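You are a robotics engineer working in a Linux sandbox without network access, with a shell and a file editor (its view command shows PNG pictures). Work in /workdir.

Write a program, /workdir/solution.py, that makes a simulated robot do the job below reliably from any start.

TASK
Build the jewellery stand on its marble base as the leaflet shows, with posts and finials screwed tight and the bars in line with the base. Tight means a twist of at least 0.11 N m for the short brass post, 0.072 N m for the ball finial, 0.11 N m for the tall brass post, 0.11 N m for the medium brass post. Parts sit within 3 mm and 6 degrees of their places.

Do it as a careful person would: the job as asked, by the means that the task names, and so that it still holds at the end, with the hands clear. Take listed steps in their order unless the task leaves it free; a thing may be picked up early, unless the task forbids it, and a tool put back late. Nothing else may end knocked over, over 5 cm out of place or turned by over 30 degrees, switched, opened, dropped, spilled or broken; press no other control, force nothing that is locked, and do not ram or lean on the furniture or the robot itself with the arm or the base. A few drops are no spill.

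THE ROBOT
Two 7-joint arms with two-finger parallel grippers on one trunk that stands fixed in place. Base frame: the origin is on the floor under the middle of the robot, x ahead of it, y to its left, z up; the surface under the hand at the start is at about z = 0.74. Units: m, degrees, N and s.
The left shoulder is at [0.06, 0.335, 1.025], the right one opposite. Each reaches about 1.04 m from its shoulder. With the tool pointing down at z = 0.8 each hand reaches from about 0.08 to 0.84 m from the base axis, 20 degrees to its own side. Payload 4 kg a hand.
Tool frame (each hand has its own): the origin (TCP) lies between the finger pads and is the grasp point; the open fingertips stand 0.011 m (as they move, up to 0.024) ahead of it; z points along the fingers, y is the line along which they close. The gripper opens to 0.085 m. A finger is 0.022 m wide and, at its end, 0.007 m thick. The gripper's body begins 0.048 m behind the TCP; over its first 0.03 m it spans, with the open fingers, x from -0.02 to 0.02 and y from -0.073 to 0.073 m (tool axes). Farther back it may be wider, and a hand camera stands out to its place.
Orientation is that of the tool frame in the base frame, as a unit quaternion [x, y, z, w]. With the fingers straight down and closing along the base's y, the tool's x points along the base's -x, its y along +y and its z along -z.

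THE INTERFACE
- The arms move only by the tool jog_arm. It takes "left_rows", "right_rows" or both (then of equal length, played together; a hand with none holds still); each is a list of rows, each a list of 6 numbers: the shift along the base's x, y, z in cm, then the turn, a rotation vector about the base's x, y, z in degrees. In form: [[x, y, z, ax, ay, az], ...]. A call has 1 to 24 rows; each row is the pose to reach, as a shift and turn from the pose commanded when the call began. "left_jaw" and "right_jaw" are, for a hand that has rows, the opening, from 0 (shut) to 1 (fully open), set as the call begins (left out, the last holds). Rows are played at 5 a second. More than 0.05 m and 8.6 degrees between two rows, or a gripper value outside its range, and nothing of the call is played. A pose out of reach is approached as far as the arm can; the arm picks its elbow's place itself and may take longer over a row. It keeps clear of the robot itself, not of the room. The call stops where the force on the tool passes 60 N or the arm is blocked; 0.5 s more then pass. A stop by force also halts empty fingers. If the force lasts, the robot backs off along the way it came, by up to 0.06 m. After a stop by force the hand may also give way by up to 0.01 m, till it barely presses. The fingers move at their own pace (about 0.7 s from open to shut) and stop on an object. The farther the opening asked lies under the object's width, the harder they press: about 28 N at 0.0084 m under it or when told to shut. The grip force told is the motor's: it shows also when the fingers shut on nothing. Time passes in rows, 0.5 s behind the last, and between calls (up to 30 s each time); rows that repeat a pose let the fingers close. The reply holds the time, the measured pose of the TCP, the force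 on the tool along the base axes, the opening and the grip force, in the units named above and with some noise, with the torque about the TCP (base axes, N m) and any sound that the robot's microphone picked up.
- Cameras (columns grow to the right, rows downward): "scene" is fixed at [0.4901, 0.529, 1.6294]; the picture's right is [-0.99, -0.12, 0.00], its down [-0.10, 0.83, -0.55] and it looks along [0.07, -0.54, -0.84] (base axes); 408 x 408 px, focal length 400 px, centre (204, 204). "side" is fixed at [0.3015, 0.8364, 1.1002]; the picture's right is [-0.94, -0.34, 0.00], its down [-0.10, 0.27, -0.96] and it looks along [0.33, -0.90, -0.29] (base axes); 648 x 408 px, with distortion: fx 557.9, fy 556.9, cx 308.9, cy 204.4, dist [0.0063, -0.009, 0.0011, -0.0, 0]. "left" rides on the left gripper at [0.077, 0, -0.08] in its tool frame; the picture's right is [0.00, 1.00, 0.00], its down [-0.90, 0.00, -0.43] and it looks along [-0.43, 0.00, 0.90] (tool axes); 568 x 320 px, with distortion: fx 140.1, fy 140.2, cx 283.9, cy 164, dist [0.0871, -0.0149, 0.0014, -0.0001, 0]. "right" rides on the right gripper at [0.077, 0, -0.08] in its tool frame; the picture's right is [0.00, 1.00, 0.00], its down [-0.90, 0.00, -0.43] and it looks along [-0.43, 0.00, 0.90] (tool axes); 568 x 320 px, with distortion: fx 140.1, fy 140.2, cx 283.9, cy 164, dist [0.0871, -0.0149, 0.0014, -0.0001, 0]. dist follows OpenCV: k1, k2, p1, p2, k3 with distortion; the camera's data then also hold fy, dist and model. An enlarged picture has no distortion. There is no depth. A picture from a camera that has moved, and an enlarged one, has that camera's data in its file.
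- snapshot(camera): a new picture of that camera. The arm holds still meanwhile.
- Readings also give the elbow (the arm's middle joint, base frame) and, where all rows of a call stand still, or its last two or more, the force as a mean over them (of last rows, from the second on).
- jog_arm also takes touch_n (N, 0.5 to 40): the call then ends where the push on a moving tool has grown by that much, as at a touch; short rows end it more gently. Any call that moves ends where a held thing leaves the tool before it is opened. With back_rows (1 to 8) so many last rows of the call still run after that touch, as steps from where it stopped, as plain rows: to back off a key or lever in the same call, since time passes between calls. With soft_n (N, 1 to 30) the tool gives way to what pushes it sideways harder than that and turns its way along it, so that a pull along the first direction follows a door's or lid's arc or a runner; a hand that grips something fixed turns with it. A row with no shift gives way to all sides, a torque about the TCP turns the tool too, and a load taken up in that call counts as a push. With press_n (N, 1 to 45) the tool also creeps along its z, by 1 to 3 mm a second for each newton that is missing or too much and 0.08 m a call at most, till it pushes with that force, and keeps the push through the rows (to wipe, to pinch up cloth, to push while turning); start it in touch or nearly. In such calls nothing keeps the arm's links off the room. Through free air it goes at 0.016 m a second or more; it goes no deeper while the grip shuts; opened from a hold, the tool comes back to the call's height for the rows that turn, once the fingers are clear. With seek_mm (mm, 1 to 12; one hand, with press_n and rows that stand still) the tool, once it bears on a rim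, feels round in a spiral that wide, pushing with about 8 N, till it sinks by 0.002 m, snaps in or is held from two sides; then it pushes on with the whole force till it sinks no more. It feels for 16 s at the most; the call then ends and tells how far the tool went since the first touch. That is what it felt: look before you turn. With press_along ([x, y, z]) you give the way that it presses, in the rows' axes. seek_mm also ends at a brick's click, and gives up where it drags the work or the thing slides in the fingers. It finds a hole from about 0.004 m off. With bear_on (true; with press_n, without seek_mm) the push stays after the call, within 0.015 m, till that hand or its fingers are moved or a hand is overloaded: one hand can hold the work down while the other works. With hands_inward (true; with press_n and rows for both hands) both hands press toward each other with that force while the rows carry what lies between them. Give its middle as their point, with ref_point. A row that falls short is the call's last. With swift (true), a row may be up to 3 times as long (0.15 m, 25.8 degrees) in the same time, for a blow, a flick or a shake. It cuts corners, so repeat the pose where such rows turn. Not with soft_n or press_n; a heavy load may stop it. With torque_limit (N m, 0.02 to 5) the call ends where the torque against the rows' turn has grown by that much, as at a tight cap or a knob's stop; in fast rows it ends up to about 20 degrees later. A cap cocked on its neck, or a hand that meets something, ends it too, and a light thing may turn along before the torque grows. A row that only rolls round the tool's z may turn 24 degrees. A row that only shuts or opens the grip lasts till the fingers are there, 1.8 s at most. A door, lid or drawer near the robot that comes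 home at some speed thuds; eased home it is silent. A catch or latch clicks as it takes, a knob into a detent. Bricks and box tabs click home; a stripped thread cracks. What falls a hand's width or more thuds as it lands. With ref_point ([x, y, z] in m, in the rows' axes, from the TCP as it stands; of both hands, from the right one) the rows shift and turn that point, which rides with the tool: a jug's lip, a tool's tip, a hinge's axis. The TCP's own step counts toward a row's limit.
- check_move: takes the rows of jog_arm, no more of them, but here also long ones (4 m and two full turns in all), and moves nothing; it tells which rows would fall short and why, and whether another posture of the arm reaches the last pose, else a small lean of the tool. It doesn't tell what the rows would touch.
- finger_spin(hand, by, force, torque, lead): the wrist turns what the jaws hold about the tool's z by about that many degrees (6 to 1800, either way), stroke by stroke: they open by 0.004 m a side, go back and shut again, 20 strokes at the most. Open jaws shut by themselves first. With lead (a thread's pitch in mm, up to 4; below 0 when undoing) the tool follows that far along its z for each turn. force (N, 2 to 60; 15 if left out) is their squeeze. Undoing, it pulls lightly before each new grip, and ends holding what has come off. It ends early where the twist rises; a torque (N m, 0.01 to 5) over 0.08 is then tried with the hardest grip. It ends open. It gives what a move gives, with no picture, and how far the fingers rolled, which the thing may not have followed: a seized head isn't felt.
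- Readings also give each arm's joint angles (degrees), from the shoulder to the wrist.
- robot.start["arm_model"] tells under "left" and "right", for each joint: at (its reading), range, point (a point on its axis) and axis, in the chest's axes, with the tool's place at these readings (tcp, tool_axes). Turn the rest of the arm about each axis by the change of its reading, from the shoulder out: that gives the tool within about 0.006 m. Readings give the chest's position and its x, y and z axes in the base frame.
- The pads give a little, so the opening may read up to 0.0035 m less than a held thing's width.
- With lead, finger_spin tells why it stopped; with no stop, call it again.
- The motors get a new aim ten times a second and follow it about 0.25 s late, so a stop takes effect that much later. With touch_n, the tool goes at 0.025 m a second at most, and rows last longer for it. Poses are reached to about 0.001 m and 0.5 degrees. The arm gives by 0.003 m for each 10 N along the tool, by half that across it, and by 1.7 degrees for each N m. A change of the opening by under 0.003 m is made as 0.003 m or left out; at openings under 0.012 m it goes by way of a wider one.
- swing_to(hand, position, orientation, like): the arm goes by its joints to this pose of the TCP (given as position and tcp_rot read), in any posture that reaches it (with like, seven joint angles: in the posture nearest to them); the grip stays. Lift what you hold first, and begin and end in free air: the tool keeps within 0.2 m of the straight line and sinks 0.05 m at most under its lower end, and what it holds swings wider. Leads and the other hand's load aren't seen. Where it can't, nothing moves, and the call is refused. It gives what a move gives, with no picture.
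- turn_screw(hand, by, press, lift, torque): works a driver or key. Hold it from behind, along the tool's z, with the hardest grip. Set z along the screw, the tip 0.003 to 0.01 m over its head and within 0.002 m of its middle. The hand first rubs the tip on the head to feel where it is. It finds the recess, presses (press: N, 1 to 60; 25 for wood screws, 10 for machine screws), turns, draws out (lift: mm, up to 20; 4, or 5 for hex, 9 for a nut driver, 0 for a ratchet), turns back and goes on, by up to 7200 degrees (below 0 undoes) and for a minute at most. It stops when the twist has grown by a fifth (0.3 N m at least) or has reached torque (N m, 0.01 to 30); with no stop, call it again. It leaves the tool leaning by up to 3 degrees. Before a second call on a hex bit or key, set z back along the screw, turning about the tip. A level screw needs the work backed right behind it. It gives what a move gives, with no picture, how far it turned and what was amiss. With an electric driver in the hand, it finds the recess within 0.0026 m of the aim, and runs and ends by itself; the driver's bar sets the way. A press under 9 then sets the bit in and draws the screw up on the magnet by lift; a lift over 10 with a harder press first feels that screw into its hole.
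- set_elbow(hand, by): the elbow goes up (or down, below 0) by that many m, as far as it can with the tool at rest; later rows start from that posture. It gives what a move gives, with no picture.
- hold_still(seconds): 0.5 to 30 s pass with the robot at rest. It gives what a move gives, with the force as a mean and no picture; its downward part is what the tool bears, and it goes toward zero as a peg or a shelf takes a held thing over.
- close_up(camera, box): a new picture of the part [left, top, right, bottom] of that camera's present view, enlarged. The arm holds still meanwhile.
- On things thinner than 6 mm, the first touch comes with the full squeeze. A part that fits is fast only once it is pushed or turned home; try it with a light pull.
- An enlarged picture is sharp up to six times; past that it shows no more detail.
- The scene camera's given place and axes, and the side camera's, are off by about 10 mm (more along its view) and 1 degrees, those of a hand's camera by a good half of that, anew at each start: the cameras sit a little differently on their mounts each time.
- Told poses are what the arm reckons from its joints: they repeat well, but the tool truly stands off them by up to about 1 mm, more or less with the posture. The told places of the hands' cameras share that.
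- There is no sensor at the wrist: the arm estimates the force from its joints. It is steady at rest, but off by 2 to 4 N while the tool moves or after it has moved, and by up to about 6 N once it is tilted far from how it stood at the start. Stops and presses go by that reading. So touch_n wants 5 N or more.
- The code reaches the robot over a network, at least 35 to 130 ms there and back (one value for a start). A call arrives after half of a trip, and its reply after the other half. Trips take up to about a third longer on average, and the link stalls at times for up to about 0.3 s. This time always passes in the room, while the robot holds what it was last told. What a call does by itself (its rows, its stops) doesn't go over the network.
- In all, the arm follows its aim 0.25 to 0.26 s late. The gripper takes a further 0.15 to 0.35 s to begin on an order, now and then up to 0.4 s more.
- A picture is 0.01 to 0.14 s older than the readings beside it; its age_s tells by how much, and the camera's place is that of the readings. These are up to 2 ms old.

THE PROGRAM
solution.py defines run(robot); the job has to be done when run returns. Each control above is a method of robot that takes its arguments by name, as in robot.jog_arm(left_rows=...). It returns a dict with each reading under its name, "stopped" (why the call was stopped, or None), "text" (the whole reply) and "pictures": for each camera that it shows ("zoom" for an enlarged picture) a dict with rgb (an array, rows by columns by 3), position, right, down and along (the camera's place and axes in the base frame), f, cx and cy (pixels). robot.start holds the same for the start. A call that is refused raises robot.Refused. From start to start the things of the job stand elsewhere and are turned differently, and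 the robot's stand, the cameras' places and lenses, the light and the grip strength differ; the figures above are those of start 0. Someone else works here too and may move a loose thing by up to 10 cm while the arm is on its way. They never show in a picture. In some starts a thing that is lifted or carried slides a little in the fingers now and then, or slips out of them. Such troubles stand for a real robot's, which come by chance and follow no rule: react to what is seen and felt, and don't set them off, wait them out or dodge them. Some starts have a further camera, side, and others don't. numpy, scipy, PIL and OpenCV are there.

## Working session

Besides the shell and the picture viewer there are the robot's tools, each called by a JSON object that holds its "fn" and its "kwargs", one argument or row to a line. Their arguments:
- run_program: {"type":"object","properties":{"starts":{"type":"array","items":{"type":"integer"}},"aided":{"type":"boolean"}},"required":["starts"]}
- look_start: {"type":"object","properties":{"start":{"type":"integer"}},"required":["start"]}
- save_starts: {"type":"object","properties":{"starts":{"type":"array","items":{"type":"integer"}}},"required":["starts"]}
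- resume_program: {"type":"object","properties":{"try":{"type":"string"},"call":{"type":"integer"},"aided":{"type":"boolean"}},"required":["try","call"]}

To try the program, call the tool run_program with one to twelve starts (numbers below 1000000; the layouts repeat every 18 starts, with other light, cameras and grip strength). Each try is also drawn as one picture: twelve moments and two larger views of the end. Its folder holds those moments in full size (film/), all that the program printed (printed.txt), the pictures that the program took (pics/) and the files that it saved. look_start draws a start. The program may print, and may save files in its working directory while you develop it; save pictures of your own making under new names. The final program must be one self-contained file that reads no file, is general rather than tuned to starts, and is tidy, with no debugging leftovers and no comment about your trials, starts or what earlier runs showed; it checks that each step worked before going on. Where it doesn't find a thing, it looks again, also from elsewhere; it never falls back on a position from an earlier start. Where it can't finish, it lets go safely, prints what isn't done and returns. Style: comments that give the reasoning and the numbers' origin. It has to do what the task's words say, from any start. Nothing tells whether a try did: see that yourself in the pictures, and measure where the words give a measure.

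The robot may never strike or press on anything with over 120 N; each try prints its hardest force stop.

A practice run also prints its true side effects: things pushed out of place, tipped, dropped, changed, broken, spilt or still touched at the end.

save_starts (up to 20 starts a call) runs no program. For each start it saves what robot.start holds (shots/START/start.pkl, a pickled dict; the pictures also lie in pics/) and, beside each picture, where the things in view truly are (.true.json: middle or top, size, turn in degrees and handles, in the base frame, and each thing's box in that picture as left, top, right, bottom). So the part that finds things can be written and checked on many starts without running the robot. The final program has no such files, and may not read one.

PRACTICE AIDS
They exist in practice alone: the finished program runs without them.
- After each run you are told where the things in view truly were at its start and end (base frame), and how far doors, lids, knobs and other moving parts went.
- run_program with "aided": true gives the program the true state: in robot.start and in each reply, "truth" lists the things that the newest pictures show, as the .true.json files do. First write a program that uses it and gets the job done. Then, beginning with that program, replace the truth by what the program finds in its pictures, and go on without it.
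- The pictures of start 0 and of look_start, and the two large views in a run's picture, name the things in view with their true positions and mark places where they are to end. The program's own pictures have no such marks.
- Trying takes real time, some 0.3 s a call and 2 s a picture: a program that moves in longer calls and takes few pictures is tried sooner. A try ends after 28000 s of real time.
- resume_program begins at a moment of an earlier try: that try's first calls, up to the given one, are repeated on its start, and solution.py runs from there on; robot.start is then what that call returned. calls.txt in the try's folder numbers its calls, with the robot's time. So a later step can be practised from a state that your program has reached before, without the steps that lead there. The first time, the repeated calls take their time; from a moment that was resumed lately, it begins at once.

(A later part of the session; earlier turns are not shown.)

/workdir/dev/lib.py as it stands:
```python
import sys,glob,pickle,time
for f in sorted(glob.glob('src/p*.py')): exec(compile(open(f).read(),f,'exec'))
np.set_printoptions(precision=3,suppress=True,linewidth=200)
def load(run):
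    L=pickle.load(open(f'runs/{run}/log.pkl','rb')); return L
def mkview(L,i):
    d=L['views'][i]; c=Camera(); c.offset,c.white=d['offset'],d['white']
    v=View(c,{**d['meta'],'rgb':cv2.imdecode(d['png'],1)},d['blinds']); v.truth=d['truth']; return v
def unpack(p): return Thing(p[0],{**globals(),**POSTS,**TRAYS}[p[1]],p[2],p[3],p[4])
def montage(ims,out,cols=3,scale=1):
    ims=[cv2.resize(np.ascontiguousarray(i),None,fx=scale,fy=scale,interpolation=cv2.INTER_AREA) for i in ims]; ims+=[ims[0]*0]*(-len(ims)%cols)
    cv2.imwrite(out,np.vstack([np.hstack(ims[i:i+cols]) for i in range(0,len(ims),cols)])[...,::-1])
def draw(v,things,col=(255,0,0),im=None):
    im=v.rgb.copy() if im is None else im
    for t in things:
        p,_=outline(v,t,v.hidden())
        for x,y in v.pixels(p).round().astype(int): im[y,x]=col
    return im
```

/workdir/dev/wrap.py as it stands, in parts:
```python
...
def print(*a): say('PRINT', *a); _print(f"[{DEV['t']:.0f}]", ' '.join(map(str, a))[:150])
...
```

View /workdir/runs/023_start36/film.png

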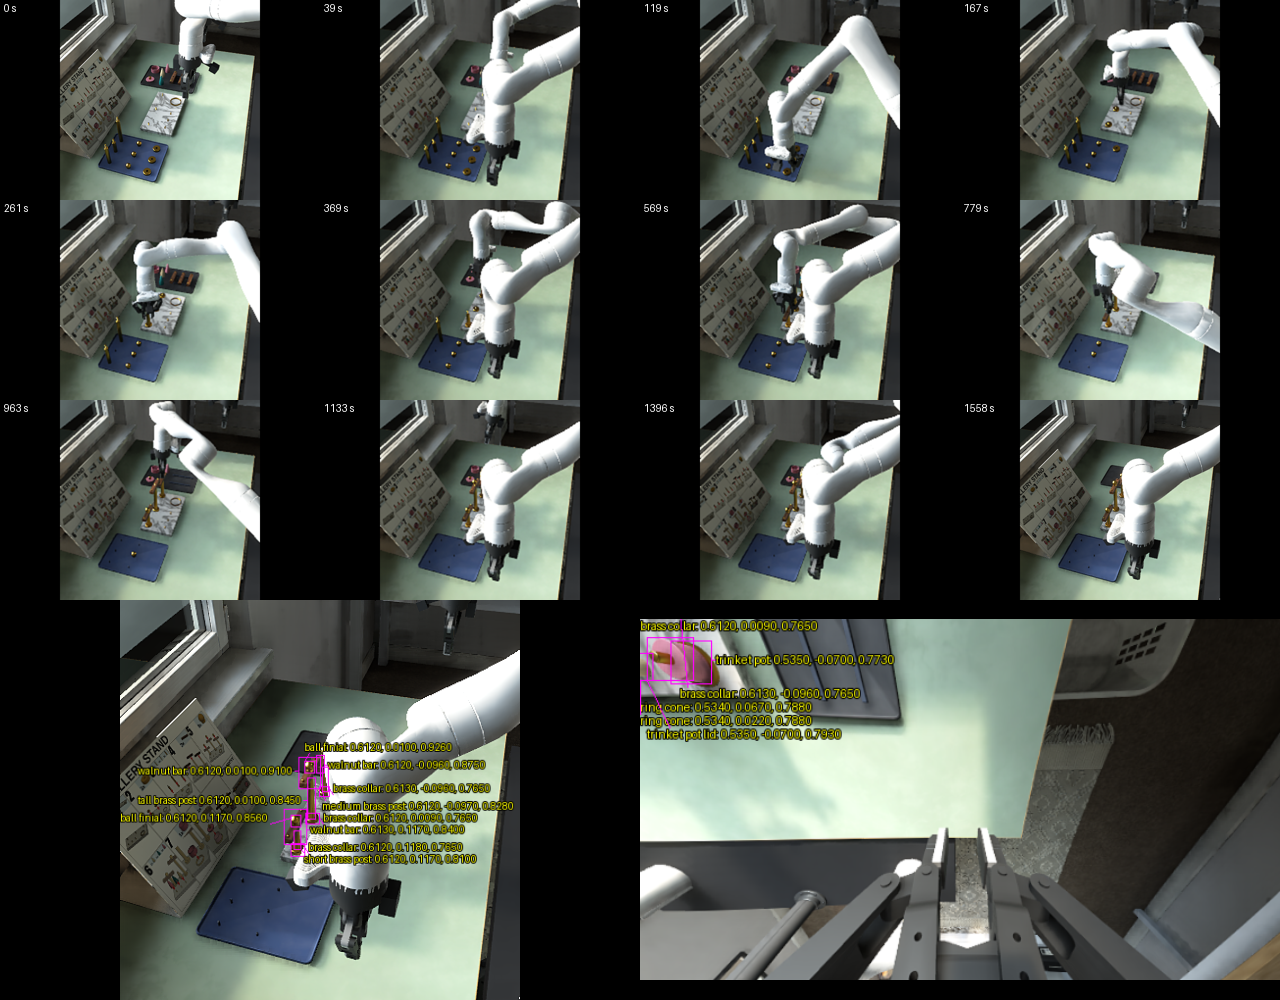

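```bash
cd /workdir && cut -c1-170 runs/023_start22/log.txt | grep -v "at_load\|TOUCH" | sed -n '1,200p' | awk 'NR<=22 || /STEP (8|9|10|11|12|13)/{f=1} /STEP (5|14)/{f=0} f' 
```

```text
[  59   79.0]   _marble pins z26 [0.85 0.94 0.91 0.95 0.97 0.95 0.89 0.9  0.97 0.98 0.88 0.94 0.95 0.81] [223 206 223 261 187 178 254 295 132 120 182 198 139 153] moved [
[  59   79.0] SURVEY [ 0.6232 -0.0396] -0.0 [('tray', [0.65, 0.24], 0), ('tray', [0.67, -0.32], 1), ('leaflet', [0.804, 0.011], 1)]
[  59   79.0]    finial err [ -0.5 -59.6  -0. ]
[  60  110.2] STEP 1 standing up the parts that lie
[  61  111.3] STEP 2 the left collar
[  66  117.0]   at collar z28 [0.95 0.93] [200 200] moved [ 0.1  0.6 -0.2] err [ 0.2  0.7 -0.2]
[  71  122.5] FETCHED collar left tilt 0 shift 0.0 yaw 270 270 w 0.0304
[  75  127.2]   at stud z31 [1. 1.] [75 76] moved [-0.1 -0.5 -0.3] 
[  79  131.4] INSERTED True [-0.1 -0.9 -0.4]
[  89  139.9]   at collar z34 [0.96 0.97] [200 200] moved [-0.1 -1.1 -0.4] err [ 0.1  0.3 -0.4]
[  90  141.1] STEP 3 the middle collar
[  97  147.0]   at collar z36 [0.86 0.95] [200 200] moved [-0.1  0.2 -0.5] err [-0.1  0.3 -0.5]
[ 102  152.1] FETCHED collar left tilt 6 shift 0.0 yaw 225 225 w 0.0315
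[ 107  157.6]   at stud z39 [1.   0.97] [74 63] moved [ 0.4 -0.6 -0.3] 
[ 111  161.9] INSERTED True [ 0.2  0.2 -0.1]
[ 122  172.4]   at collar z42 [0.94 0.94] [200 200] moved [ 0.5  0.4 -0.2] err [ 0.1  0.3 -0.2]
[ 123  173.6] STEP 4 the right collar
[ 129  185.2]   at collar z44 [0.88 0.95] [200 200] moved [ 0.9 -0.2 -0.5] err [ 1.   0.2 -0.5]
[ 135  191.3] FETCHED collar right tilt -6 shift 0.0 yaw 90 90 w 0.0304
[ 137  193.7]     stopped in row 4 (right hand): the held thing left the tool ([0.5971, 0.0362, 0.8189], [-0.7, 1.7, 2.3])
[ 137  193.7] PRINT the collar slipped out of the fingers; looking again
[ 165  226.6] SURVEY [ 0.6232 -0.0396] -0.0 [('tray', [0.65, 0.24], 0), ('tray', [0.67, -0.32], 1), ('leaflet', [0.804, 0.012], 1)]
[ 165  226.6]    finial err [ -0.7 -59.3  -0. ]
[ 171  264.1]   at collar z59 [0.96 0.76] [200 200] moved [-1.  -1.3 -0.3] err [-1.  -0.6 -0.3]
[ 176  268.9] FETCHED collar left tilt 12 shift 0.0 yaw 90 135 w 0.0304
[ 181  273.3]   at stud z62 [1. 1.] [74 66] moved [ 0.4 -0.1 -0.9] 
[ 185  276.9] INSERTED True [ 0.4 -0.7  0.1]
[ 191  281.6]   at collar z65 [0.95 0.94] [200 200] moved [-0.3 -0.4 -0.1] err [ 0.2 -0.6 -0.1]
[ 395  670.2] STEP 8 the left bar
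[ 401  679.4]   at bar z100 [0.88 0.98] [200 196] moved [-0.2 -0.3 -0.7] err [ 0.2  0.4 -0.7] yaw -90.0
[ 406  684.6] FETCHED bar right tilt 12 shift 0.0 yaw 270 269.9502302566606 w 0.0179
[ 412  691.7]   at short post z103 [0.96 0.98] [101  96] moved [-0.1  0.  -0.6] err [ 0.1  0.5 -0.1]
[ 416  695.9] INSERTED True [ 0.5 -0.3 -0.1]
[ 422  701.4]   at bar z106 [0.91 0.81] [137 197] moved [0.7 2.9 0.1] err [0.8 3.3 0.1] yaw -90.0
[ 422  701.4] PRINT the bar does not sit on the short post; looking again
[ 450  735.8] SURVEY [ 0.6232 -0.0396] -0.0 [('tray', [0.65, 0.24], 0), ('tray', [0.672, -0.32], 0), ('leaflet', [0.804, 0.012], 1)]
[ 450  735.8]    finial err [ -0.7 -59.1  -0. ]
[ 455  767.0]   at bar z120 [0.94 0.99] [195 180] moved [ 0.2 -0.7 -0.7] err [ 0.4 -0.2 -0.7] yaw -90.0
[ 456  768.2] STEP 9 the middle bar
[ 462  778.4]   at bar z122 [0.98 0.99] [200 194] moved [-0.2 -0.3 -0.5] err [ 0.3  0.6 -0.5] yaw -90.0
[ 467  783.8] FETCHED bar right tilt 0 shift 0.0 yaw 270 269.9502302566606 w 0.0179
[ 472  790.4]   at tall post z125 [0.96 0.93] [157 162] moved [ 0.1 -0.2 -0.8] err [-0.1  0.2 -0.3]
[ 476  794.2] INSERTED True [0.1 0.2 0.6]
[ 483  801.2]   at bar z128 [0.98 0.98] [197 195] moved [ 0.  -0.1 -0.8] err [-0.1  0.  -0.8] yaw -90.0
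[ 484  802.5] STEP 10 the right bar
[ 490  810.8]   at bar z130 [1.   0.98] [197 134] moved [ 0.1  0.1 -0.5] err [ 0.6  1.  -0.5] yaw -90.0
[ 496  816.8] FETCHED bar right tilt 18 shift 0.02 yaw 270 269.9502302566606 w 0.0179
[ 500  819.9]   at medium post z133 [0.9  0.94] [126  94] moved [ 0.3  0.1 -0.9] err [ 0.2  0.2 -0.9]
[ 506  826.0] INSERTED True [ 0.  -0.4  0.1]
[ 512  830.8]   at bar z136 [0.76 0.91] [200 132] moved [ 0.2 -0.1 -0.7] err [ 0.4  1.1 -0.7] yaw -90.0
[ 513  832.0] STEP 11 the left finial, tight and with its bar in line
[ 519  842.4]   at finial z138 [0.98 1.  ] [199 162] moved [ 0.3 -0.1 -0.3] err [-0.1  0.3 -0.3]
[ 524  847.3] FETCHED finial left tilt 0 shift 0.0 yaw 105 105 w 0.0207
[ 529  851.7]   at post's end z141 [0.48 0.77] [56 53] moved [-1.1 -0.5  0. ] 
[ 529  851.7] PRINT the post's end is not where it was expected; looking again
[ 559  885.4] SURVEY [ 0.6232 -0.0396] -0.0 [('tray', [0.65, 0.24], 0), ('tray', [0.672, -0.32], 1), ('leaflet', [0.804, 0.011], 1)]
[ 559  885.4]    finial err [ -0.3 -59.6  -0. ]
[ 565  915.7]   at finial z155 [1. 1.] [200 160] moved [ 0.4  0.5 -0.2] err [ 0.6  0.3 -0.2]
[ 570  920.9] FETCHED finial left tilt 0 shift 0.0 yaw 255 255 w 0.0207
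[ 575  925.8]   at post's end z158 [0.84 0.89] [56 53] moved [ 0.1 -0.2 -0.3] 
[ 581  932.1]   holds True
[ 581  932.1] INSERTED True [ 0.3 -0.2  5.6]
[ 587  936.5]   at finial z161 [0.91 0.99] [162 131] moved [-0.1 -0.4 -0.3] err [ 0.  -0.2 -0.3]
[ 587  936.5]   stroke left (np.int64(150), np.int64(25))
[ 593  942.0]   at finial z163 [0.99 1.  ] [148 133] moved [ 0.1 -0.1 -0.6] err [ 0.1 -0.3 -0.6]
[ 686 1096.5]     fingers rolled: 0.0 | strokes: 2 | stopped: the twist at the wrist rose to the torque asked for
[ 687 1097.2]   tight True
[ 692 1101.3]   skew -18.4 err [ 0.4 -0.2  0. ] yaw -109.0
[ 700 1116.9]   stroke left (np.int64(150), np.int64(25))
[ 705 1123.3]   at finial z167 [0.99 1.  ] [143 124] moved [-0.1 -0.1 -0.7] err [ 0.  -0.4 -0.7]
[ 708 1138.8]     fingers rolled: 2.0 | strokes: 2 | stopped: the twist at the wrist rose to the torque asked for
[ 709 1139.8]   tight True
[ 714 1144.1]   skew -0.5 err [ 0.4 -0.2  0. ] yaw -91.0
[ 715 1145.7] STEP 12 the right finial, tight and with its bar in line
[ 721 1152.5]   at finial z171 [1. 1.] [170 146] moved [ 0.5 -0.2 -0.5] err [  0.1 -59.8  -0.5]
[ 726 1157.7] FETCHED finial left tilt 18 shift 0.0 yaw 105 165 w 0.0207
[ 733 1165.6]   at post's end z174 [0.67 0.74] [52 42] moved [ 1.  -0.4 -0.3] 
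[ 739 1171.6]   holds True
[ 739 1171.6] INSERTED True [-0.5 -0.1  5.4]
[ 750 1180.8]   at finial z177 [0.91 0.85] [127 115] moved [-1.  -0.4 -0.5] err [  -1.8 -214.6   40.5]
[ 750 1180.8]   stroke right (np.int64(345), np.int64(50))
[ 757 1193.5]   at finial z179 [0.97 1.  ] [149 143] moved [-0.3  0.6 -0.4] err [  -2.  -214.    40.6]
[ 800 1310.8]     fingers rolled: 2.0 | strokes: 2 | stopped: the twist at the wrist rose to the torque asked for
[ 801 1311.6]   tight True
[ 806 1316.2]   skew -15.1 err [0.4 1.1 0. ] yaw -105.0
[ 813 1334.4]   stroke right (np.int64(345), np.int64(50))
[ 819 1344.5]   at finial z183 [0.93 1.  ] [138 135] moved [ 0.1  0.3 -0.3] err [  -2.  -213.7   34.7]
[ 822 1360.0]     fingers rolled: 2.0 | strokes: 2 | stopped: the twist at the wrist rose to the torque asked for
[ 823 1360.9]   tight True
[ 828 1365.0]   skew -0.3 err [0.4 1.1 0. ] yaw -90.0
[ 829 1366.5] STEP 13 the middle finial, tight and with its bar in line
[ 836 1377.5]   at finial z187 [1. 1.] [180 173] moved [-0.  -0.6 -0.5] err [-0.3 -0.5 -0.5]
[ 841 1382.9] FETCHED finial left tilt 12 shift 0.0 yaw 165 165 w 0.0207
[ 846 1387.5]   at post's end z190 [0.86 0.88] [51 51] moved [ 0.7 -1.  -0.1] 
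[ 852 1393.2]   holds True
[ 852 1393.2] INSERTED True [-0.6  1.5  5.8]
[ 858 1398.0]   at finial z193 [0.91 0.98] [137 114] moved [-0.2  0.5 -0.7] err [ 0.4 -0.4 -0.7]
[ 858 1398.0]   stroke right (np.int64(355), np.int64(60))
[ 864 1411.7]   at finial z195 [1. 1.] [171 146] moved [-0.4  0.7 -0.5] err [-0.1  0.3 -0.5]
[ 908 1537.9]     fingers rolled: 1.0 | strokes: 2 | stopped: the twist at the wrist rose to the torque asked for
[ 909 1538.7]   tight True
[ 914 1543.8]   skew -12.8 err [-0.1  0.   0. ] yaw -103.0
[ 921 1561.6]   stroke right (np.int64(355), np.int64(60))
[ 930 1577.5]   at finial z199 [0.98 0.99] [163 137] moved [ 0.  -0.2 -0.4] err [-0.1  0.1 -0.4]
[ 933 1593.0]     fingers rolled: 1.0 | strokes: 2 | stopped: the twist at the wrist rose to the torque asked for
[ 934 1593.8]   tight True
[ 939 1598.6]   skew 2.1 err [-0.1  0.   0. ] yaw -88.0
```

```bash
cd /workdir && for s in 20 31; do echo == $s; grep -n -B7 -A6 "PRINT.*again" runs/023_start$s/log.txt | cut -c1-170; done; grep -h "skew\|rolled" runs/023_start{22,20,31}/log.txt | cut -c1-140; grep -h -i "sound\|crack\|thud" runs/023_start*/log.txt runs/023_start*/calls.txt | cut -c1-200 | head; sed -n 1,16p runs/023_start20/log.txt | cut -c1-170
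```

```text
== 20
147-[ 735 1171.1] FETCHED finial left tilt 0 shift 0.0 yaw 285 285 w 0.0208
148-[ 740 1176.4]   at post's end z147 [0.87 0.57] [55 40] moved [-0.2  1.9 -0.1] 
149-[ 742 1177.5]   at_load finial z148 [0.93] [84] moved [ 0.2  0.  -0.6] err [ 0.2  0.4 -0.6]
150-[ 744 1179.9]     stopped in row 1 (left hand): TOUCH ([0.6122, 0.011, 0.9527], [0.5, -1.1, 1.3])
151-[ 746 1182.5]   holds True
152-[ 746 1182.5] INSERTED True [ 0.9 -0.8  6.5]
153-[ 753 1188.5]   at finial z150 [0.99 0.4 ] [156  77] moved [ 1.8 -1.6 -1.6] err [ 0.7  0.4 -1.6]
154:[ 753 1188.5] PRINT the finial is not where it was expected; looking again
155-[ 780 1218.0] SURVEY [0.5728 0.0104] 0.0 [('tray', [0.616, 0.286], -1), ('tray', [0.62, -0.27], 1), ('leaflet', [0.785, 0.01], 0)]
156-[ 780 1218.0]    finial err [-0.9  0.2 -6. ]
157-[ 785 1247.6]   at finial z164 [0.84 1.  ] [109 124] moved [-0.9 -0.4  1.8] err [-1.8 -0.2 -4.2]
158-[ 785 1247.6]   stroke left (np.int64(295), np.int64(0))
159-[ 790 1254.8]   at finial z166 [1.   0.98] [ 90 130] moved [ 1.3 -0.4  2.1] err [-0.5 -0.6 -3.9]
160-[ 834 1376.8]     fingers rolled: 0.0 | strokes: 2 | stopped: the twist at the wrist rose to the torque asked for
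== 31
187-[ 922 1512.5]   at ring z181 [0.92 0.96] [156 200] moved [ 0.7 -0.2 -1.1] err [  0.6 -92.2 -25.6]
188-[ 924 1513.6]   at_load pot z182 [0.97] [144] moved [ 1.9 -0.9 -0.9] err [ 1.1 -0.9 -1.5]
189-[ 926 1516.1]     stopped in row 1 (right hand): TOUCH ([0.5843, -0.0696, 0.7934], [-2.2, 0.1, 0.9])
190-[ 926 1516.1] INSERTED True [0.3 0.3 0.8]
191-[ 932 1522.5]   at pot z184 [0.78 0.66] [200 200] moved [ 0.3 -0.2 -0.9] err [-0.1 -0.4 -0.9]
192-[ 933 1523.7] STEP 18 the lid
193-[ 944 1537.3]   at lid z186 [0.01 0.04] [200 192] moved [-2.4 -1.   0.1] err [26.4  7.3  0.1]
194:[ 944 1537.3] PRINT the lid is not where it was expected; looking again
195-[ 972 1568.8] SURVEY [0.6228 0.0105] 0.1 [('tray', [0.664, 0.29], -2), ('tray', [0.67, -0.27], 1), ('leaflet', [0.834, 0.01], 0)]
196-[ 972 1568.8]    
197-[ 979 1593.2]   at lid z200 [1. 1.] [200 173] moved [-0.  -0.2 -0.1] err [-0.5 -0.4 -0.1]
198-[ 983 1596.9]   at_load lid z201 [1.] [123] moved [ 0.   0.2 -0.1] err [ 0.5 -0.2 -0.1]
199-[ 984 1598.0] FETCHED lid right tilt 0 shift 0.0 yaw 270 330 w 0.0136
200-[ 990 1603.6]   at pot z203 [0.8  0.66] [200 200] moved [-0.4  0.4 -0.8] err [-0.5 -0.1 -0.8]
[ 255  398.2]     fingers rolled: 1.0 | strokes: 2 | stopped: the twist at the wrist rose to the torque asked for
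[ 330  543.0]     fingers rolled: 1.0 | strokes: 2 | stopped: the twist at the wrist rose to the torque asked for
[ 392  667.0]     fingers rolled: 2.0 | strokes: 2 | stopped: the twist at the wrist rose to the torque asked for
[ 686 1096.5]     fingers rolled: 0.0 | strokes: 2 | stopped: the twist at the wrist rose to the torque asked for
[ 692 1101.3]   skew -18.4 err [ 0.4 -0.2  0. ] yaw -109.0
[ 708 1138.8]     fingers rolled: 2.0 | strokes: 2 | stopped: the twist at the wrist rose to the torque asked for
[ 714 1144.1]   skew -0.5 err [ 0.4 -0.2  0. ] yaw -91.0
[ 800 1310.8]     fingers rolled: 2.0 | strokes: 2 | stopped: the twist at the wrist rose to the torque asked for
[ 806 1316.2]   skew -15.1 err [0.4 1.1 0. ] yaw -105.0
[ 822 1360.0]     fingers rolled: 2.0 | strokes: 2 | stopped: the twist at the wrist rose to the torque asked for
[ 828 1365.0]   skew -0.3 err [0.4 1.1 0. ] yaw -90.0
[ 908 1537.9]     fingers rolled: 1.0 | strokes: 2 | stopped: the twist at the wrist rose to the torque asked for
[ 914 1543.8]   skew -12.8 err [-0.1  0.   0. ] yaw -103.0
[ 933 1593.0]     fingers rolled: 1.0 | strokes: 2 | stopped: the twist at the wrist rose to the torque asked for
[ 939 1598.6]   skew 2.1 err [-0.1  0.   0. ] yaw -88.0
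[ 250  374.5]     fingers rolled: 0.0 | strokes: 2 | stopped: the twist at the wrist rose to the torque asked for
[ 310  489.3]     fingers rolled: 0.0 | strokes: 2 | stopped: the twist at the wrist rose to the torque asked for
[ 370  602.6]     fingers rolled: 2.0 | strokes: 2 | stopped: the twist at the wrist rose to the torque asked for
[ 586  898.1]     fingers rolled: 0.0 | strokes: 2 | stopped: the twist at the wrist rose to the torque asked for
[ 592  903.0]   skew -19.5 err [-0.4  0.3  0. ] yaw -110.0
[ 607  938.8]     fingers rolled: 2.0 | strokes: 2 | stopped: the twist at the wrist rose to the torque asked for
[ 613  943.8]   skew -0.5 err [-0.4  0.3  0. ] yaw -90.0
[ 695 1113.7]     fingers rolled: 1.0 | strokes: 2 | stopped: the twist at the wrist rose to the torque asked for
[ 701 1119.6]   skew -22.6 err [ 0.3 -0.4  0. ] yaw -113.0
[ 715 1150.5]     fingers rolled: 1.0 | strokes: 2 | stopped: the twist at the wrist rose to the torque asked for
[ 721 1156.3]   skew -0.1 err [ 0.3 -0.4  0. ] yaw -90.0
[ 834 1376.8]     fingers rolled: 0.0 | strokes: 2 | stopped: the twist at the wrist rose to the torque asked for
[ 840 1382.2]   skew -15.9 err [-0.4  0.8  0. ] yaw -106.0
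[ 859 1426.3]     fingers rolled: 1.0 | strokes: 2 | stopped: the twist at the wrist rose to the torque asked for
[ 865 1431.9]   skew -0.1 err [-0.4  0.8  0. ] yaw -90.0
[ 215  319.8]     fingers rolled: 2.0 | strokes: 2 | stopped: the twist at the wrist rose to the torque asked for
[ 276  436.4]     fingers rolled: 2.0 | strokes: 2 | stopped: the twist at the wrist rose to the torque asked for
[ 341  557.8]     fingers rolled: 2.0 | strokes: 2 | stopped: the twist at the wrist rose to the torque asked for
[ 561  860.4]     fingers rolled: 21.0 | strokes: 2 | stopped: the twist at the wrist rose to the torque asked for
[ 567  865.5]   skew -18.4 err [ 0.1 -1.2  0. ] yaw -108.0
[ 584  904.3]     fingers rolled: 2.0 | strokes: 2 | stopped: the twist at the wrist rose to the torque asked for
[ 590  909.2]   skew -0.3 err [ 0.1 -0.2  0. ] yaw -90.0
[ 673 1078.1]     fingers rolled: 2.0 | strokes: 2 | stopped: the twist at the wrist rose to the torque asked for
[ 679 1083.2]   skew -15.6 err [-0.1 -1.3  0. ] yaw -106.0
[ 695 1126.5]     fingers rolled: 2.0 | strokes: 2 | stopped: the twist at the wrist rose to the torque asked for
[ 701 1131.7]   skew -0.2 err [-0.1 -1.3  0. ] yaw -90.0
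[ 781 1304.8]     fingers rolled: 40.0 | strokes: 2
[ 783 1319.2]     fingers rolled: 1.0 | strokes: 2 | stopped: the twist at the wrist rose to the torque asked for
[ 789 1324.7]   skew -16.9 err [-2.3 -0.6  0. ] yaw -107.0
[ 803 1355.5]     fingers rolled: 2.0 | strokes: 2 | stopped: the twist at the wrist rose to the torque asked for
[ 809 1361.3]   skew 0.3 err [-2.3 -0.6  0. ] yaw -90.0
[  59   82.4]   _marble pins z26 [0.88 0.92 0.96 0.95 0.96 0.97 0.95 0.79 0.94 0.95 0.83 0.91 0.9  0.95] [281 234 220 230 182 205 258 294 137 128 184 201 146 151] moved [
[  59   82.4] SURVEY [0.5728 0.0104] 0.0 [('tray', [0.616, 0.286], -1), ('tray', [0.62, -0.27], 1), ('leaflet', [0.785, 0.01], 0)]
[  59   82.4]    finial err [ -1.8 -59.9  -0. ]; cream cone LYING err [-0.7 -0.1  1.1] tilt 104
[  60  113.6] STEP 1 standing up the parts that lie
[  66  125.2]   at cream cone z28 [1. 1.] [200 200] moved [ 0.4 -0.5 -0.6] err [-0.3 -0.6  0.5] tilt 104
[  70  129.7]   at_load cream cone z29 [1.] [134] moved [ 0.2 -0.6 -1.5] err [ 0.  -1.1 -0.4] tilt 104
[  71  131.0] FETCHED cream cone right tilt 0 shift 0 yaw 279 180.0 w 0.026
[  75  138.9]     stopped in row 1 (right hand): TOUCH ([0.3939, -0.079, 0.7729], [-1.3, 0.9, -3.0])
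[  83  152.8]   at cream cone z31 [0.77 1.  ] [200 200] moved [-0.1 -2.  -0.6] err [-0.3  0.4  0.5] tilt 104
[  88  158.8]   at_load cream cone z32 [0.96] [136] moved [-0.8  0.6 -1. ] err [-2.   0.   0.1] tilt 104
[  89  160.0] FETCHED cream cone left tilt -30 shift 0 yaw 185 225 w 0.026
[  91  166.4]     stopped in row 1 (left hand): TOUCH ([0.4033, -0.0893, 0.7643], [1.9, -1.0, 1.0])
[  94  170.2] STEP 2 the left collar
[  99  177.4]   at collar z34 [1.   0.96] [200 200] moved [ 0.7  0.3 -0.3] err [ 0.   0.8 -0.3]
[ 103  181.2]   at_load collar z35 [0.95] [131] moved [ 0.1  0.2 -0.5] err [-0.   0.  -0.5]
[ 104  182.3] FETCHED collar left tilt 0 shift 0.0 yaw 270 270 w 0.0304
```

```bash
cd /workdir && cat > dev/yaws.py <<'E'
import pickle,sys,numpy as np
for run in sys.argv[1:]:
    L=pickle.load(open(f'runs/{run}/log.pkl','rb')); last={}
    steps={v['n']:k for k,v in L['states'].items()}
    print('==',run); out=[]
    for n,(name,k,r,loads) in enumerate(L['calls'],1):
        if n in steps: out.append(f'\nS{steps[n]}:')
        if name=='finger_spin': out.append(f"<spin {k['torque']} {'T' if r['stopped'] else '-'}>")
        for t in r.get('truth') or []:
            if any(w in t['name'] for w in ('post','finial','bar')) and t['centre'][2]>0.79 and abs(t['centre'][0]-L['states'][1]['things'][1][0][0])<.004:
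                key=t['name'].replace('brass ','').replace('walnut ','').replace('ball ','').replace(' post','')+('' if 'post' in t['name'] else '%d'%round((t['centre'][2])*100))
                v=(t['yaw'],round(t['centre'][2]*1000,1))
                near=-135<t['yaw']<-80
                if last.get(key)!=v and near: out.append(f"[{n}]{key}:{v[0]:.0f}@{v[1]:.1f}")
                last[key]=v
    print(' '.join(out))
E
python dev/yaws.py 023_start22 023_start36; python - <<'E'
import pickle
L=pickle.load(open('/workdir/runs/023_start22/log.pkl','rb'))
r=L['calls'][700][2]; print(r.keys()); print(r['truth'][:3])
E
```

```text
== 023_start22

S1: 
S2: 
S3: 
S4: 
S5: [214]short:-90@833.0 [216]short:-90@822.0 [217]short:-90@817.0 [218]short:-89@813.0 [251]short:-97@810.0 <spin 0.135 T> 
S6: [277]medium:-90@850.0 [278]medium:-90@851.0 [279]medium:-90@840.0 [280]medium:-90@831.0 [288]medium:-90@849.0 [290]medium:-91@841.0 [291]medium:-91@831.0 [292]medium:-93@831.0 [326]medium:-97@828.0 <spin 0.135 T> [330]medium:-98@828.0 
S7: [349]tall:-90@867.0 [353]tall:-90@856.0 [354]tall:-90@848.0 [355]tall:-134@848.0 [388]tall:-98@845.0 <spin 0.135 T> [392]tall:-97@845.0 
S8: [413]bar88:-90@875.0 [414]bar88:-90@876.0 [415]bar87:-90@867.0 [416]bar84:-90@840.0 
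S9: [473]bar94:-90@945.0 [475]bar94:-90@935.0 [476]bar91:-90@910.0 [477]medium:-97@828.0 
S10: [502]bar93:-90@931.0 [503]bar91:-90@911.0 [504]bar91:-90@910.0 [504]bar91:-90@911.0 [505]bar91:-90@910.0 [505]bar90:-90@901.0 [506]bar88:-90@875.0 
S11: [576]finial88:-90@878.0 [578]finial87:-90@868.0 [579]finial86:-90@862.0 [607]finial86:-134@861.0 [622]finial86:-134@860.0 [682]bar84:-109@840.0 [682]short:-115@810.0 [682]finial86:-126@856.0 <spin 0.15 T> [698]bar84:-91@840.0 [698]finial86:-108@856.0 [699]bar84:-90@840.0 <spin 0.15 T> [708]bar84:-91@840.0 [708]finial86:-112@856.0 
S12: [766]bar84:-90@840.0 [796]bar88:-105@875.0 [796]medium:-113@828.0 <spin 0.15 T> [811]bar88:-90@875.0 [811]medium:-112@828.0 <spin 0.15 T> 
S13: [847]finial95:-89@949.0 [849]finial94:-89@938.0 [850]finial93:-88@932.0 [851]finial93:-133@932.0 [884]finial93:-134@929.0 [904]bar91:-101@910.0 [904]tall:-108@845.0 [904]finial93:-109@926.0 <spin 0.15 T> [908]bar91:-103@910.0 [908]tall:-109@845.0 [908]finial93:-112@926.0 [919]bar91:-91@910.0 [919]tall:-108@845.0 [919]finial93:-100@926.0 <spin 0.15 T> [933]bar91:-88@910.0 [933]tall:-105@845.0 [933]finial93:-107@926.0 
S14: 
S15: 
S16: 
S17: 
S18:
== 023_start36

S1: 
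S2: 
S3: 
S4: 
S5: [176]short:-90@833.0 [178]short:-90@823.0 [179]short:-90@813.0 [211]short:-101@810.0 <spin 0.135 T> 
S6: [235]medium:-90@850.0 [237]medium:-90@840.0 [238]medium:-91@831.0 [272]medium:-102@828.0 <spin 0.135 T> 
S7: [296]tall:-90@867.0 [297]tall:-90@868.0 [300]tall:-90@857.0 [301]tall:-90@848.0 [334]tall:-100@845.0 <spin 0.135 T> 
S8: [359]bar88:-90@877.0 [360]bar88:-90@876.0 [361]bar86:-90@865.0 [362]bar84:-90@840.0 
S9: [387]bar94:-90@945.0 [389]bar94:-90@936.0 [390]bar91:-90@910.0 
S10: [418]bar93:-90@931.0 [419]bar91:-90@912.0 [420]bar91:-90@910.0 [420]bar91:-90@912.0 [421]bar91:-90@910.0 [421]bar90:-90@901.0 [422]bar88:-90@875.0 
S11: [446]finial88:-90@878.0 [448]finial87:-90@867.0 [449]finial86:-90@862.0 [478]finial86:-134@861.0 [493]finial86:-133@860.0 [508]finial86:-133@859.0 [523]finial86:-133@858.0 [524]finial86:-134@858.0 [538]finial86:-134@857.0 [553]bar84:-107@840.0 [553]short:-118@810.0 [553]finial86:-128@856.0 <spin 0.15 T> [568]bar84:-91@840.0 [568]finial86:-112@856.0 <spin 0.15 T> 
S12: [644]medium:-101@828.0 [649]medium:-102@828.0 [650]medium:-101@828.0 [654]medium:-102@828.0 [655]medium:-101@828.0 [664]bar88:-113@875.0 [664]medium:-124@828.0 <spin 0.15 T> [668]medium:-125@828.0 [678]bar88:-91@875.0 [678]medium:-124@828.0 <spin 0.15 T> [689]finial86:-111@856.0 
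S13: [709]finial95:-90@949.0 [715]finial95:-90@948.0 [716]finial94:-90@937.0 [717]finial93:-90@932.0 [802]bar91:-108@910.0 [802]tall:-118@845.0 [802]finial93:-129@926.0 <spin 0.15 T> [817]bar91:-90@910.0 [817]finial93:-112@926.0 <spin 0.15 T> [832]finial93:-116@926.0 
S14: 
S15: 
S16: 
S17: 
S18:
dict_keys(['stopped', 't', 'left_position', 'left_tcp_rot', 'left_force', 'left_mean force', 'left_moment', 'left_grip_width', 'left_finger_force', 'left_joint angles', 'left_elbow', 'right_position', 'right_tcp_rot', 'right_force', 'right_mean force', 'right_moment', 'right_grip_width', 'right_finger_force', 'right_joint angles', 'right_elbow', "left joints allow a turn about the tool's z of", 'chest position', 'chest axes', 'truth'])
[{'name': 'brass collar', 'centre': [0.662, 0.066, 0.765], 'size': [0.032, 0.03, 0.01], 'yaw': -91.0, 'tilt': 0, 'foot_top_z': [0.76, 0.77]}, {'name': 'walnut bar', 'centre': [0.662, 0.067, 0.84], 'size': [0.098, 0.018, 0.02], 'yaw': -90.0, 'tilt': 0, 'foot_top_z': [0.83, 0.85]}, {'name': 'brass collar', 'centre': [0.662, -0.04, 0.765], 'size': [0.032, 0.03, 0.01], 'yaw': -91.0, 'tilt': 0, 'foot_top_z': [0.76, 0.77]}]
```

```bash
cd /workdir && cat dev/show.py && python dev/show.py tmp/s.png 3 0.75 023_start36:143 023_start36:144 023_start20:150 023_start22:105 023_start22:106 023_start22:140 023_start20:146 023_start20:147 023_start36:195
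```

```text
# show.py out cols scale run:zoomindex ... (draws the fit that ended at that view)
exec(open('dev/lib.py').read())
ims=[]; Ls={}
for a in sys.argv[4:]:
    run,z=a.split(':'); z=int(z); L=Ls.get(run) or Ls.setdefault(run,load(run))
    fs=[f for f in L['fits'] if f['views'][-1]==z]
    if not fs: ims.append(mkview(L,z).rgb); continue
    f=max(fs,key=lambda f:f['r'][0].sum()/max(f['r'][1].sum(),1))
    for i in f['views']:
        v=mkview(L,i); im=draw(v,[unpack(f['before'])],(0,90,255)); im=draw(v,[unpack(f['after'])],(255,0,0),im); cv2.putText(im,f'{run[4:]}:{i}',(5,20),0,.6,(255,255,0),2); ims.append(im)
montage(ims,sys.argv[1],int(sys.argv[2]),float(sys.argv[3]))
```

View /workdir/tmp/s.png

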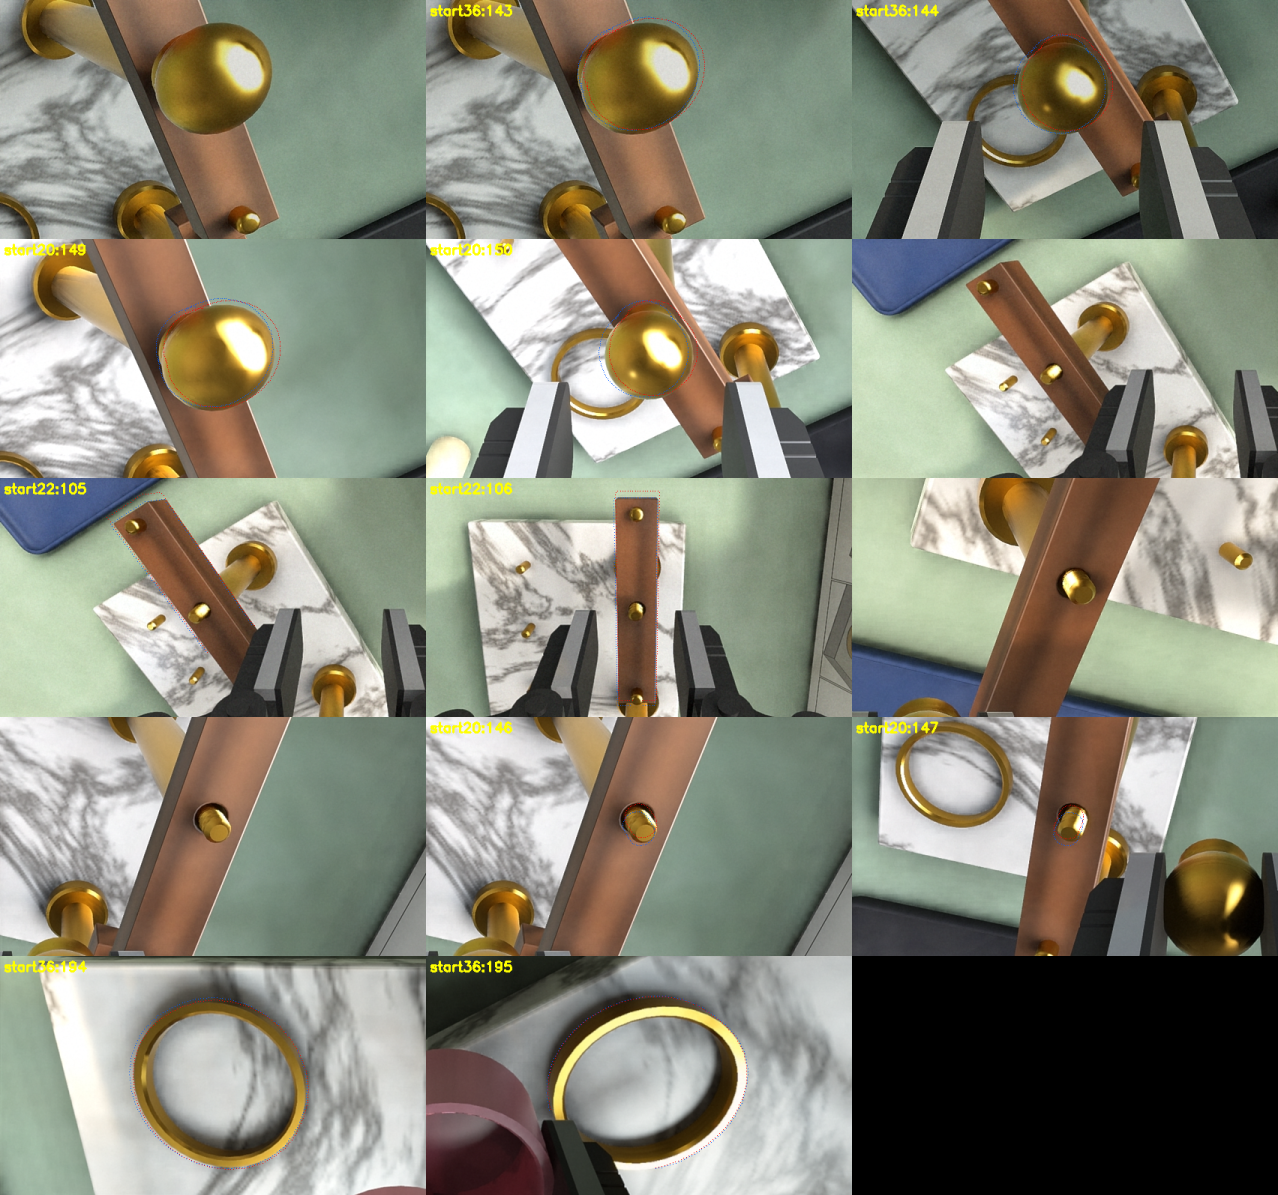

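```bash
cd /workdir && cat dev/lib.py && cat > dev/slides.py <<'E'
# slides.py RUN... : load vs truth in the room (mm), at each call while held; and things that moved by themselves
import pickle,sys,numpy as np
from scipy.spatial.transform import Rotation as R
H={'collar':5,'bar':10,'finial':12,'short post':40.5,'medium post':58,'tall post':75.5,'cone':28,'pot':13,'lid':13}
for run in sys.argv[1:]:
    L=pickle.load(open(f'runs/{run}/log.pkl','rb')); print('==',run); cur=None; mz=[]
    for n,(name,k,r,loads) in enumerate(L['calls'],1):
        if 'left_position' not in r or not loads: continue
        for side,ld in zip(('left','right'),loads):
            if name=='jog_arm' and side+'_rows' in k and r[side+'_grip_width']<.023 and not ld and abs(k[side+'_rows'][-1][5])>60: mz.append(round(r[side+'_moment'][2],2))
        held=[(s,l) for s,l in zip(('left','right'),loads) if l]
        if not held:
            cur=None; continue
        side,ld=held[0]; nm=ld[0]; A=R.from_quat(r[side+'_tcp_rot']).as_matrix(); P=np.array(r[side+'_position'])
        h=H.get(nm) or H[nm.split()[-1]]; mid=P+A@(ld[3]+ld[4][:,2]*h/1000)
        T=[t for t in r.get('truth') or [] if np.linalg.norm(t['centre']-mid)<.02 and (nm.split()[0] if 'post' in nm else nm.split()[-1]) in t['name'] and ('lid' in t['name'])==(nm=='lid')]
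        if not T: continue
        d=(T[0]['centre']-mid)@A*1000
        if cur is not None and (np.abs(d-cur[0]).max()>1.6 or abs(T[0]['tilt']-cur[1])>2): print(f'  [{n}] {nm} {side} slid (tool axes) {(d-cur[0]).round(1)} now {d.round(1)} tilt {T[0]["tilt"]} z {P[2]:.3f} w {r[side+"_grip_width"]} stop {str(r["stopped"])[:30]}')
        cur=d,T[0]['tilt']
    print('  moments',[m for m in mz if abs(m)>.1])
E
python dev/slides.py 023_start36 023_start22 023_start20 023_start31
```

```text
import sys,glob,pickle,time
for f in sorted(glob.glob('src/p*.py')): exec(compile(open(f).read(),f,'exec'))
np.set_printoptions(precision=3,suppress=True,linewidth=200)
def load(run):
    L=pickle.load(open(f'runs/{run}/log.pkl','rb')); return L
def mkview(L,i):
    d=L['views'][i]; c=Camera(); c.offset,c.white=d['offset'],d['white']
    v=View(c,{**d['meta'],'rgb':cv2.imdecode(d['png'],1)},d['blinds']); v.truth=d['truth']; return v
def unpack(p): return Thing(p[0],{**globals(),**POSTS,**TRAYS}[p[1]],p[2],p[3],p[4])
def montage(ims,out,cols=3,scale=1):
    ims=[cv2.resize(np.ascontiguousarray(i),None,fx=scale,fy=scale,interpolation=cv2.INTER_AREA) for i in ims]; ims+=[ims[0]*0]*(-len(ims)%cols)
    cv2.imwrite(out,np.vstack([np.hstack(ims[i:i+cols]) for i in range(0,len(ims),cols)])[...,::-1])
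def draw(v,things,col=(255,0,0),im=None):
    im=v.rgb.copy() if im is None else im
    for t in things:
        p,_=outline(v,t,v.hidden())
        for x,y in v.pixels(p).round().astype(int): im[y,x]=col
    return im
== 023_start36
  [135] collar left slid (tool axes) [-0.4  0.4 -0.3] now [ 0.5  0.4 -0.5] tilt 11 z 0.838 w 0.0304 stop None
  [138] collar left slid (tool axes) [-0.5  0.1  0. ] now [-0.1 -0.4 -0.3] tilt 2 z 0.817 w 0.0304 stop None
  [233] medium post left slid (tool axes) [-0.5  0.1  0.5] now [-0.4  0.3  0.1] tilt 5 z 0.887 w 0.0155 stop None
  [235] medium post left slid (tool axes) [-0.2 -0.6  0.1] now [-0.6 -0.3  0.1] tilt 0 z 0.886 w 0.0155 stop None
  moments [0.12, 0.11, 0.12, 0.15, 0.16, 0.23, 0.19, 0.12, -0.2, -0.17, 0.17, -0.2, 0.56, 0.14, 0.11, 0.33]
== 023_start22
  [842] finial left slid (tool axes) [ 1.3 -0.3  0.2] now [0.9 0.1 0.4] tilt 4 z 0.967 w 0.0207 stop None
  [850] finial left slid (tool axes) [-0.4  0.1  0. ] now [ 0.4  0.  -0.3] tilt 0 z 0.951 w 0.0207 stop None
  [984] teal cone right slid (tool axes) [-0.2 -0.  -2.7] now [-0.9 -0.  -3.2] tilt 1 z 0.887 w 0.0255 stop None
  moments [0.13, 0.17, 0.17, 0.17, 0.24, 0.22, 0.23, 0.2, 0.14, 0.19, 0.22, 0.18, 0.25, 0.14, 0.19, 0.22, 0.18, 0.26, 0.2, 0.4, 0.11, 0.2, 0.11, 0.15, 0.16, 0.17]
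== 023_start20
  [90] cream cone left slid (tool axes) [-0.8  0.7  0.2] now [0.3 0.2 0.1] tilt 8 z 0.793 w 0.026 stop None
  [169] collar left slid (tool axes) [-0.3 -0.   0. ] now [-0.2 -0.1  0.2] tilt 10 z 0.837 w 0.0304 stop None
  [172] collar left slid (tool axes) [ 0.  -0.8 -0.2] now [-0.4 -0.3 -0.3] tilt 1 z 0.818 w 0.0304 stop None
  [268] medium post left slid (tool axes) [ 0.1 -1.  -0. ] now [ 0.2 -0.3  0.1] tilt 6 z 0.887 w 0.0155 stop None
  [270] medium post left slid (tool axes) [-0.5  0.6 -0. ] now [-0.3  0.3  0.1] tilt 0 z 0.886 w 0.0155 stop None
  moments [-0.11, 0.19, -0.13, -0.16, -0.17, -0.11, 0.15, -0.27, -0.2, 0.12, 0.21, -0.12, -0.13, -0.18, 0.31, -0.2, -0.16, 0.18]
== 023_start31
  [140] collar left slid (tool axes) [ 0.8  0.2 -0.6] now [-0.1 -0.2  0.2] tilt 5 z 0.820 w 0.0307 stop None
  [142] collar left slid (tool axes) [-0.9  0.6  0.2] now [-1.   0.5  0.4] tilt 0 z 0.820 w 0.0307 stop None
  [234] medium post left slid (tool axes) [ 0.8 -0.1 -0.2] now [ 0.6 -0.2  0.5] tilt 3 z 0.885 w 0.0159 stop None
  [357] bar right slid (tool axes) [ 0.3 -0.1 -0. ] now [0.4 0.  0.2] tilt 9 z 0.969 w 0.018 stop None
  [358] bar right slid (tool axes) [-0.1  0.1  0.3] now [0.3 0.1 0.5] tilt 6 z 0.895 w 0.018 stop None
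  [360] bar right slid (tool axes) [-0.1 -0.3 -0.2] now [ 0.1 -0.3  0.3] tilt 0 z 0.895 w 0.018 stop None
  [926] pot right slid (tool axes) [ 0.4 -0.1 -0.1] now [-0.2 -0.  -0.2] tilt 3 z 0.793 w 0.0476 stop stopped in row 1 (right hand):
  moments [-0.12, -0.2, 0.11, -0.16, 0.2, -0.13, -0.13, -0.17]
```

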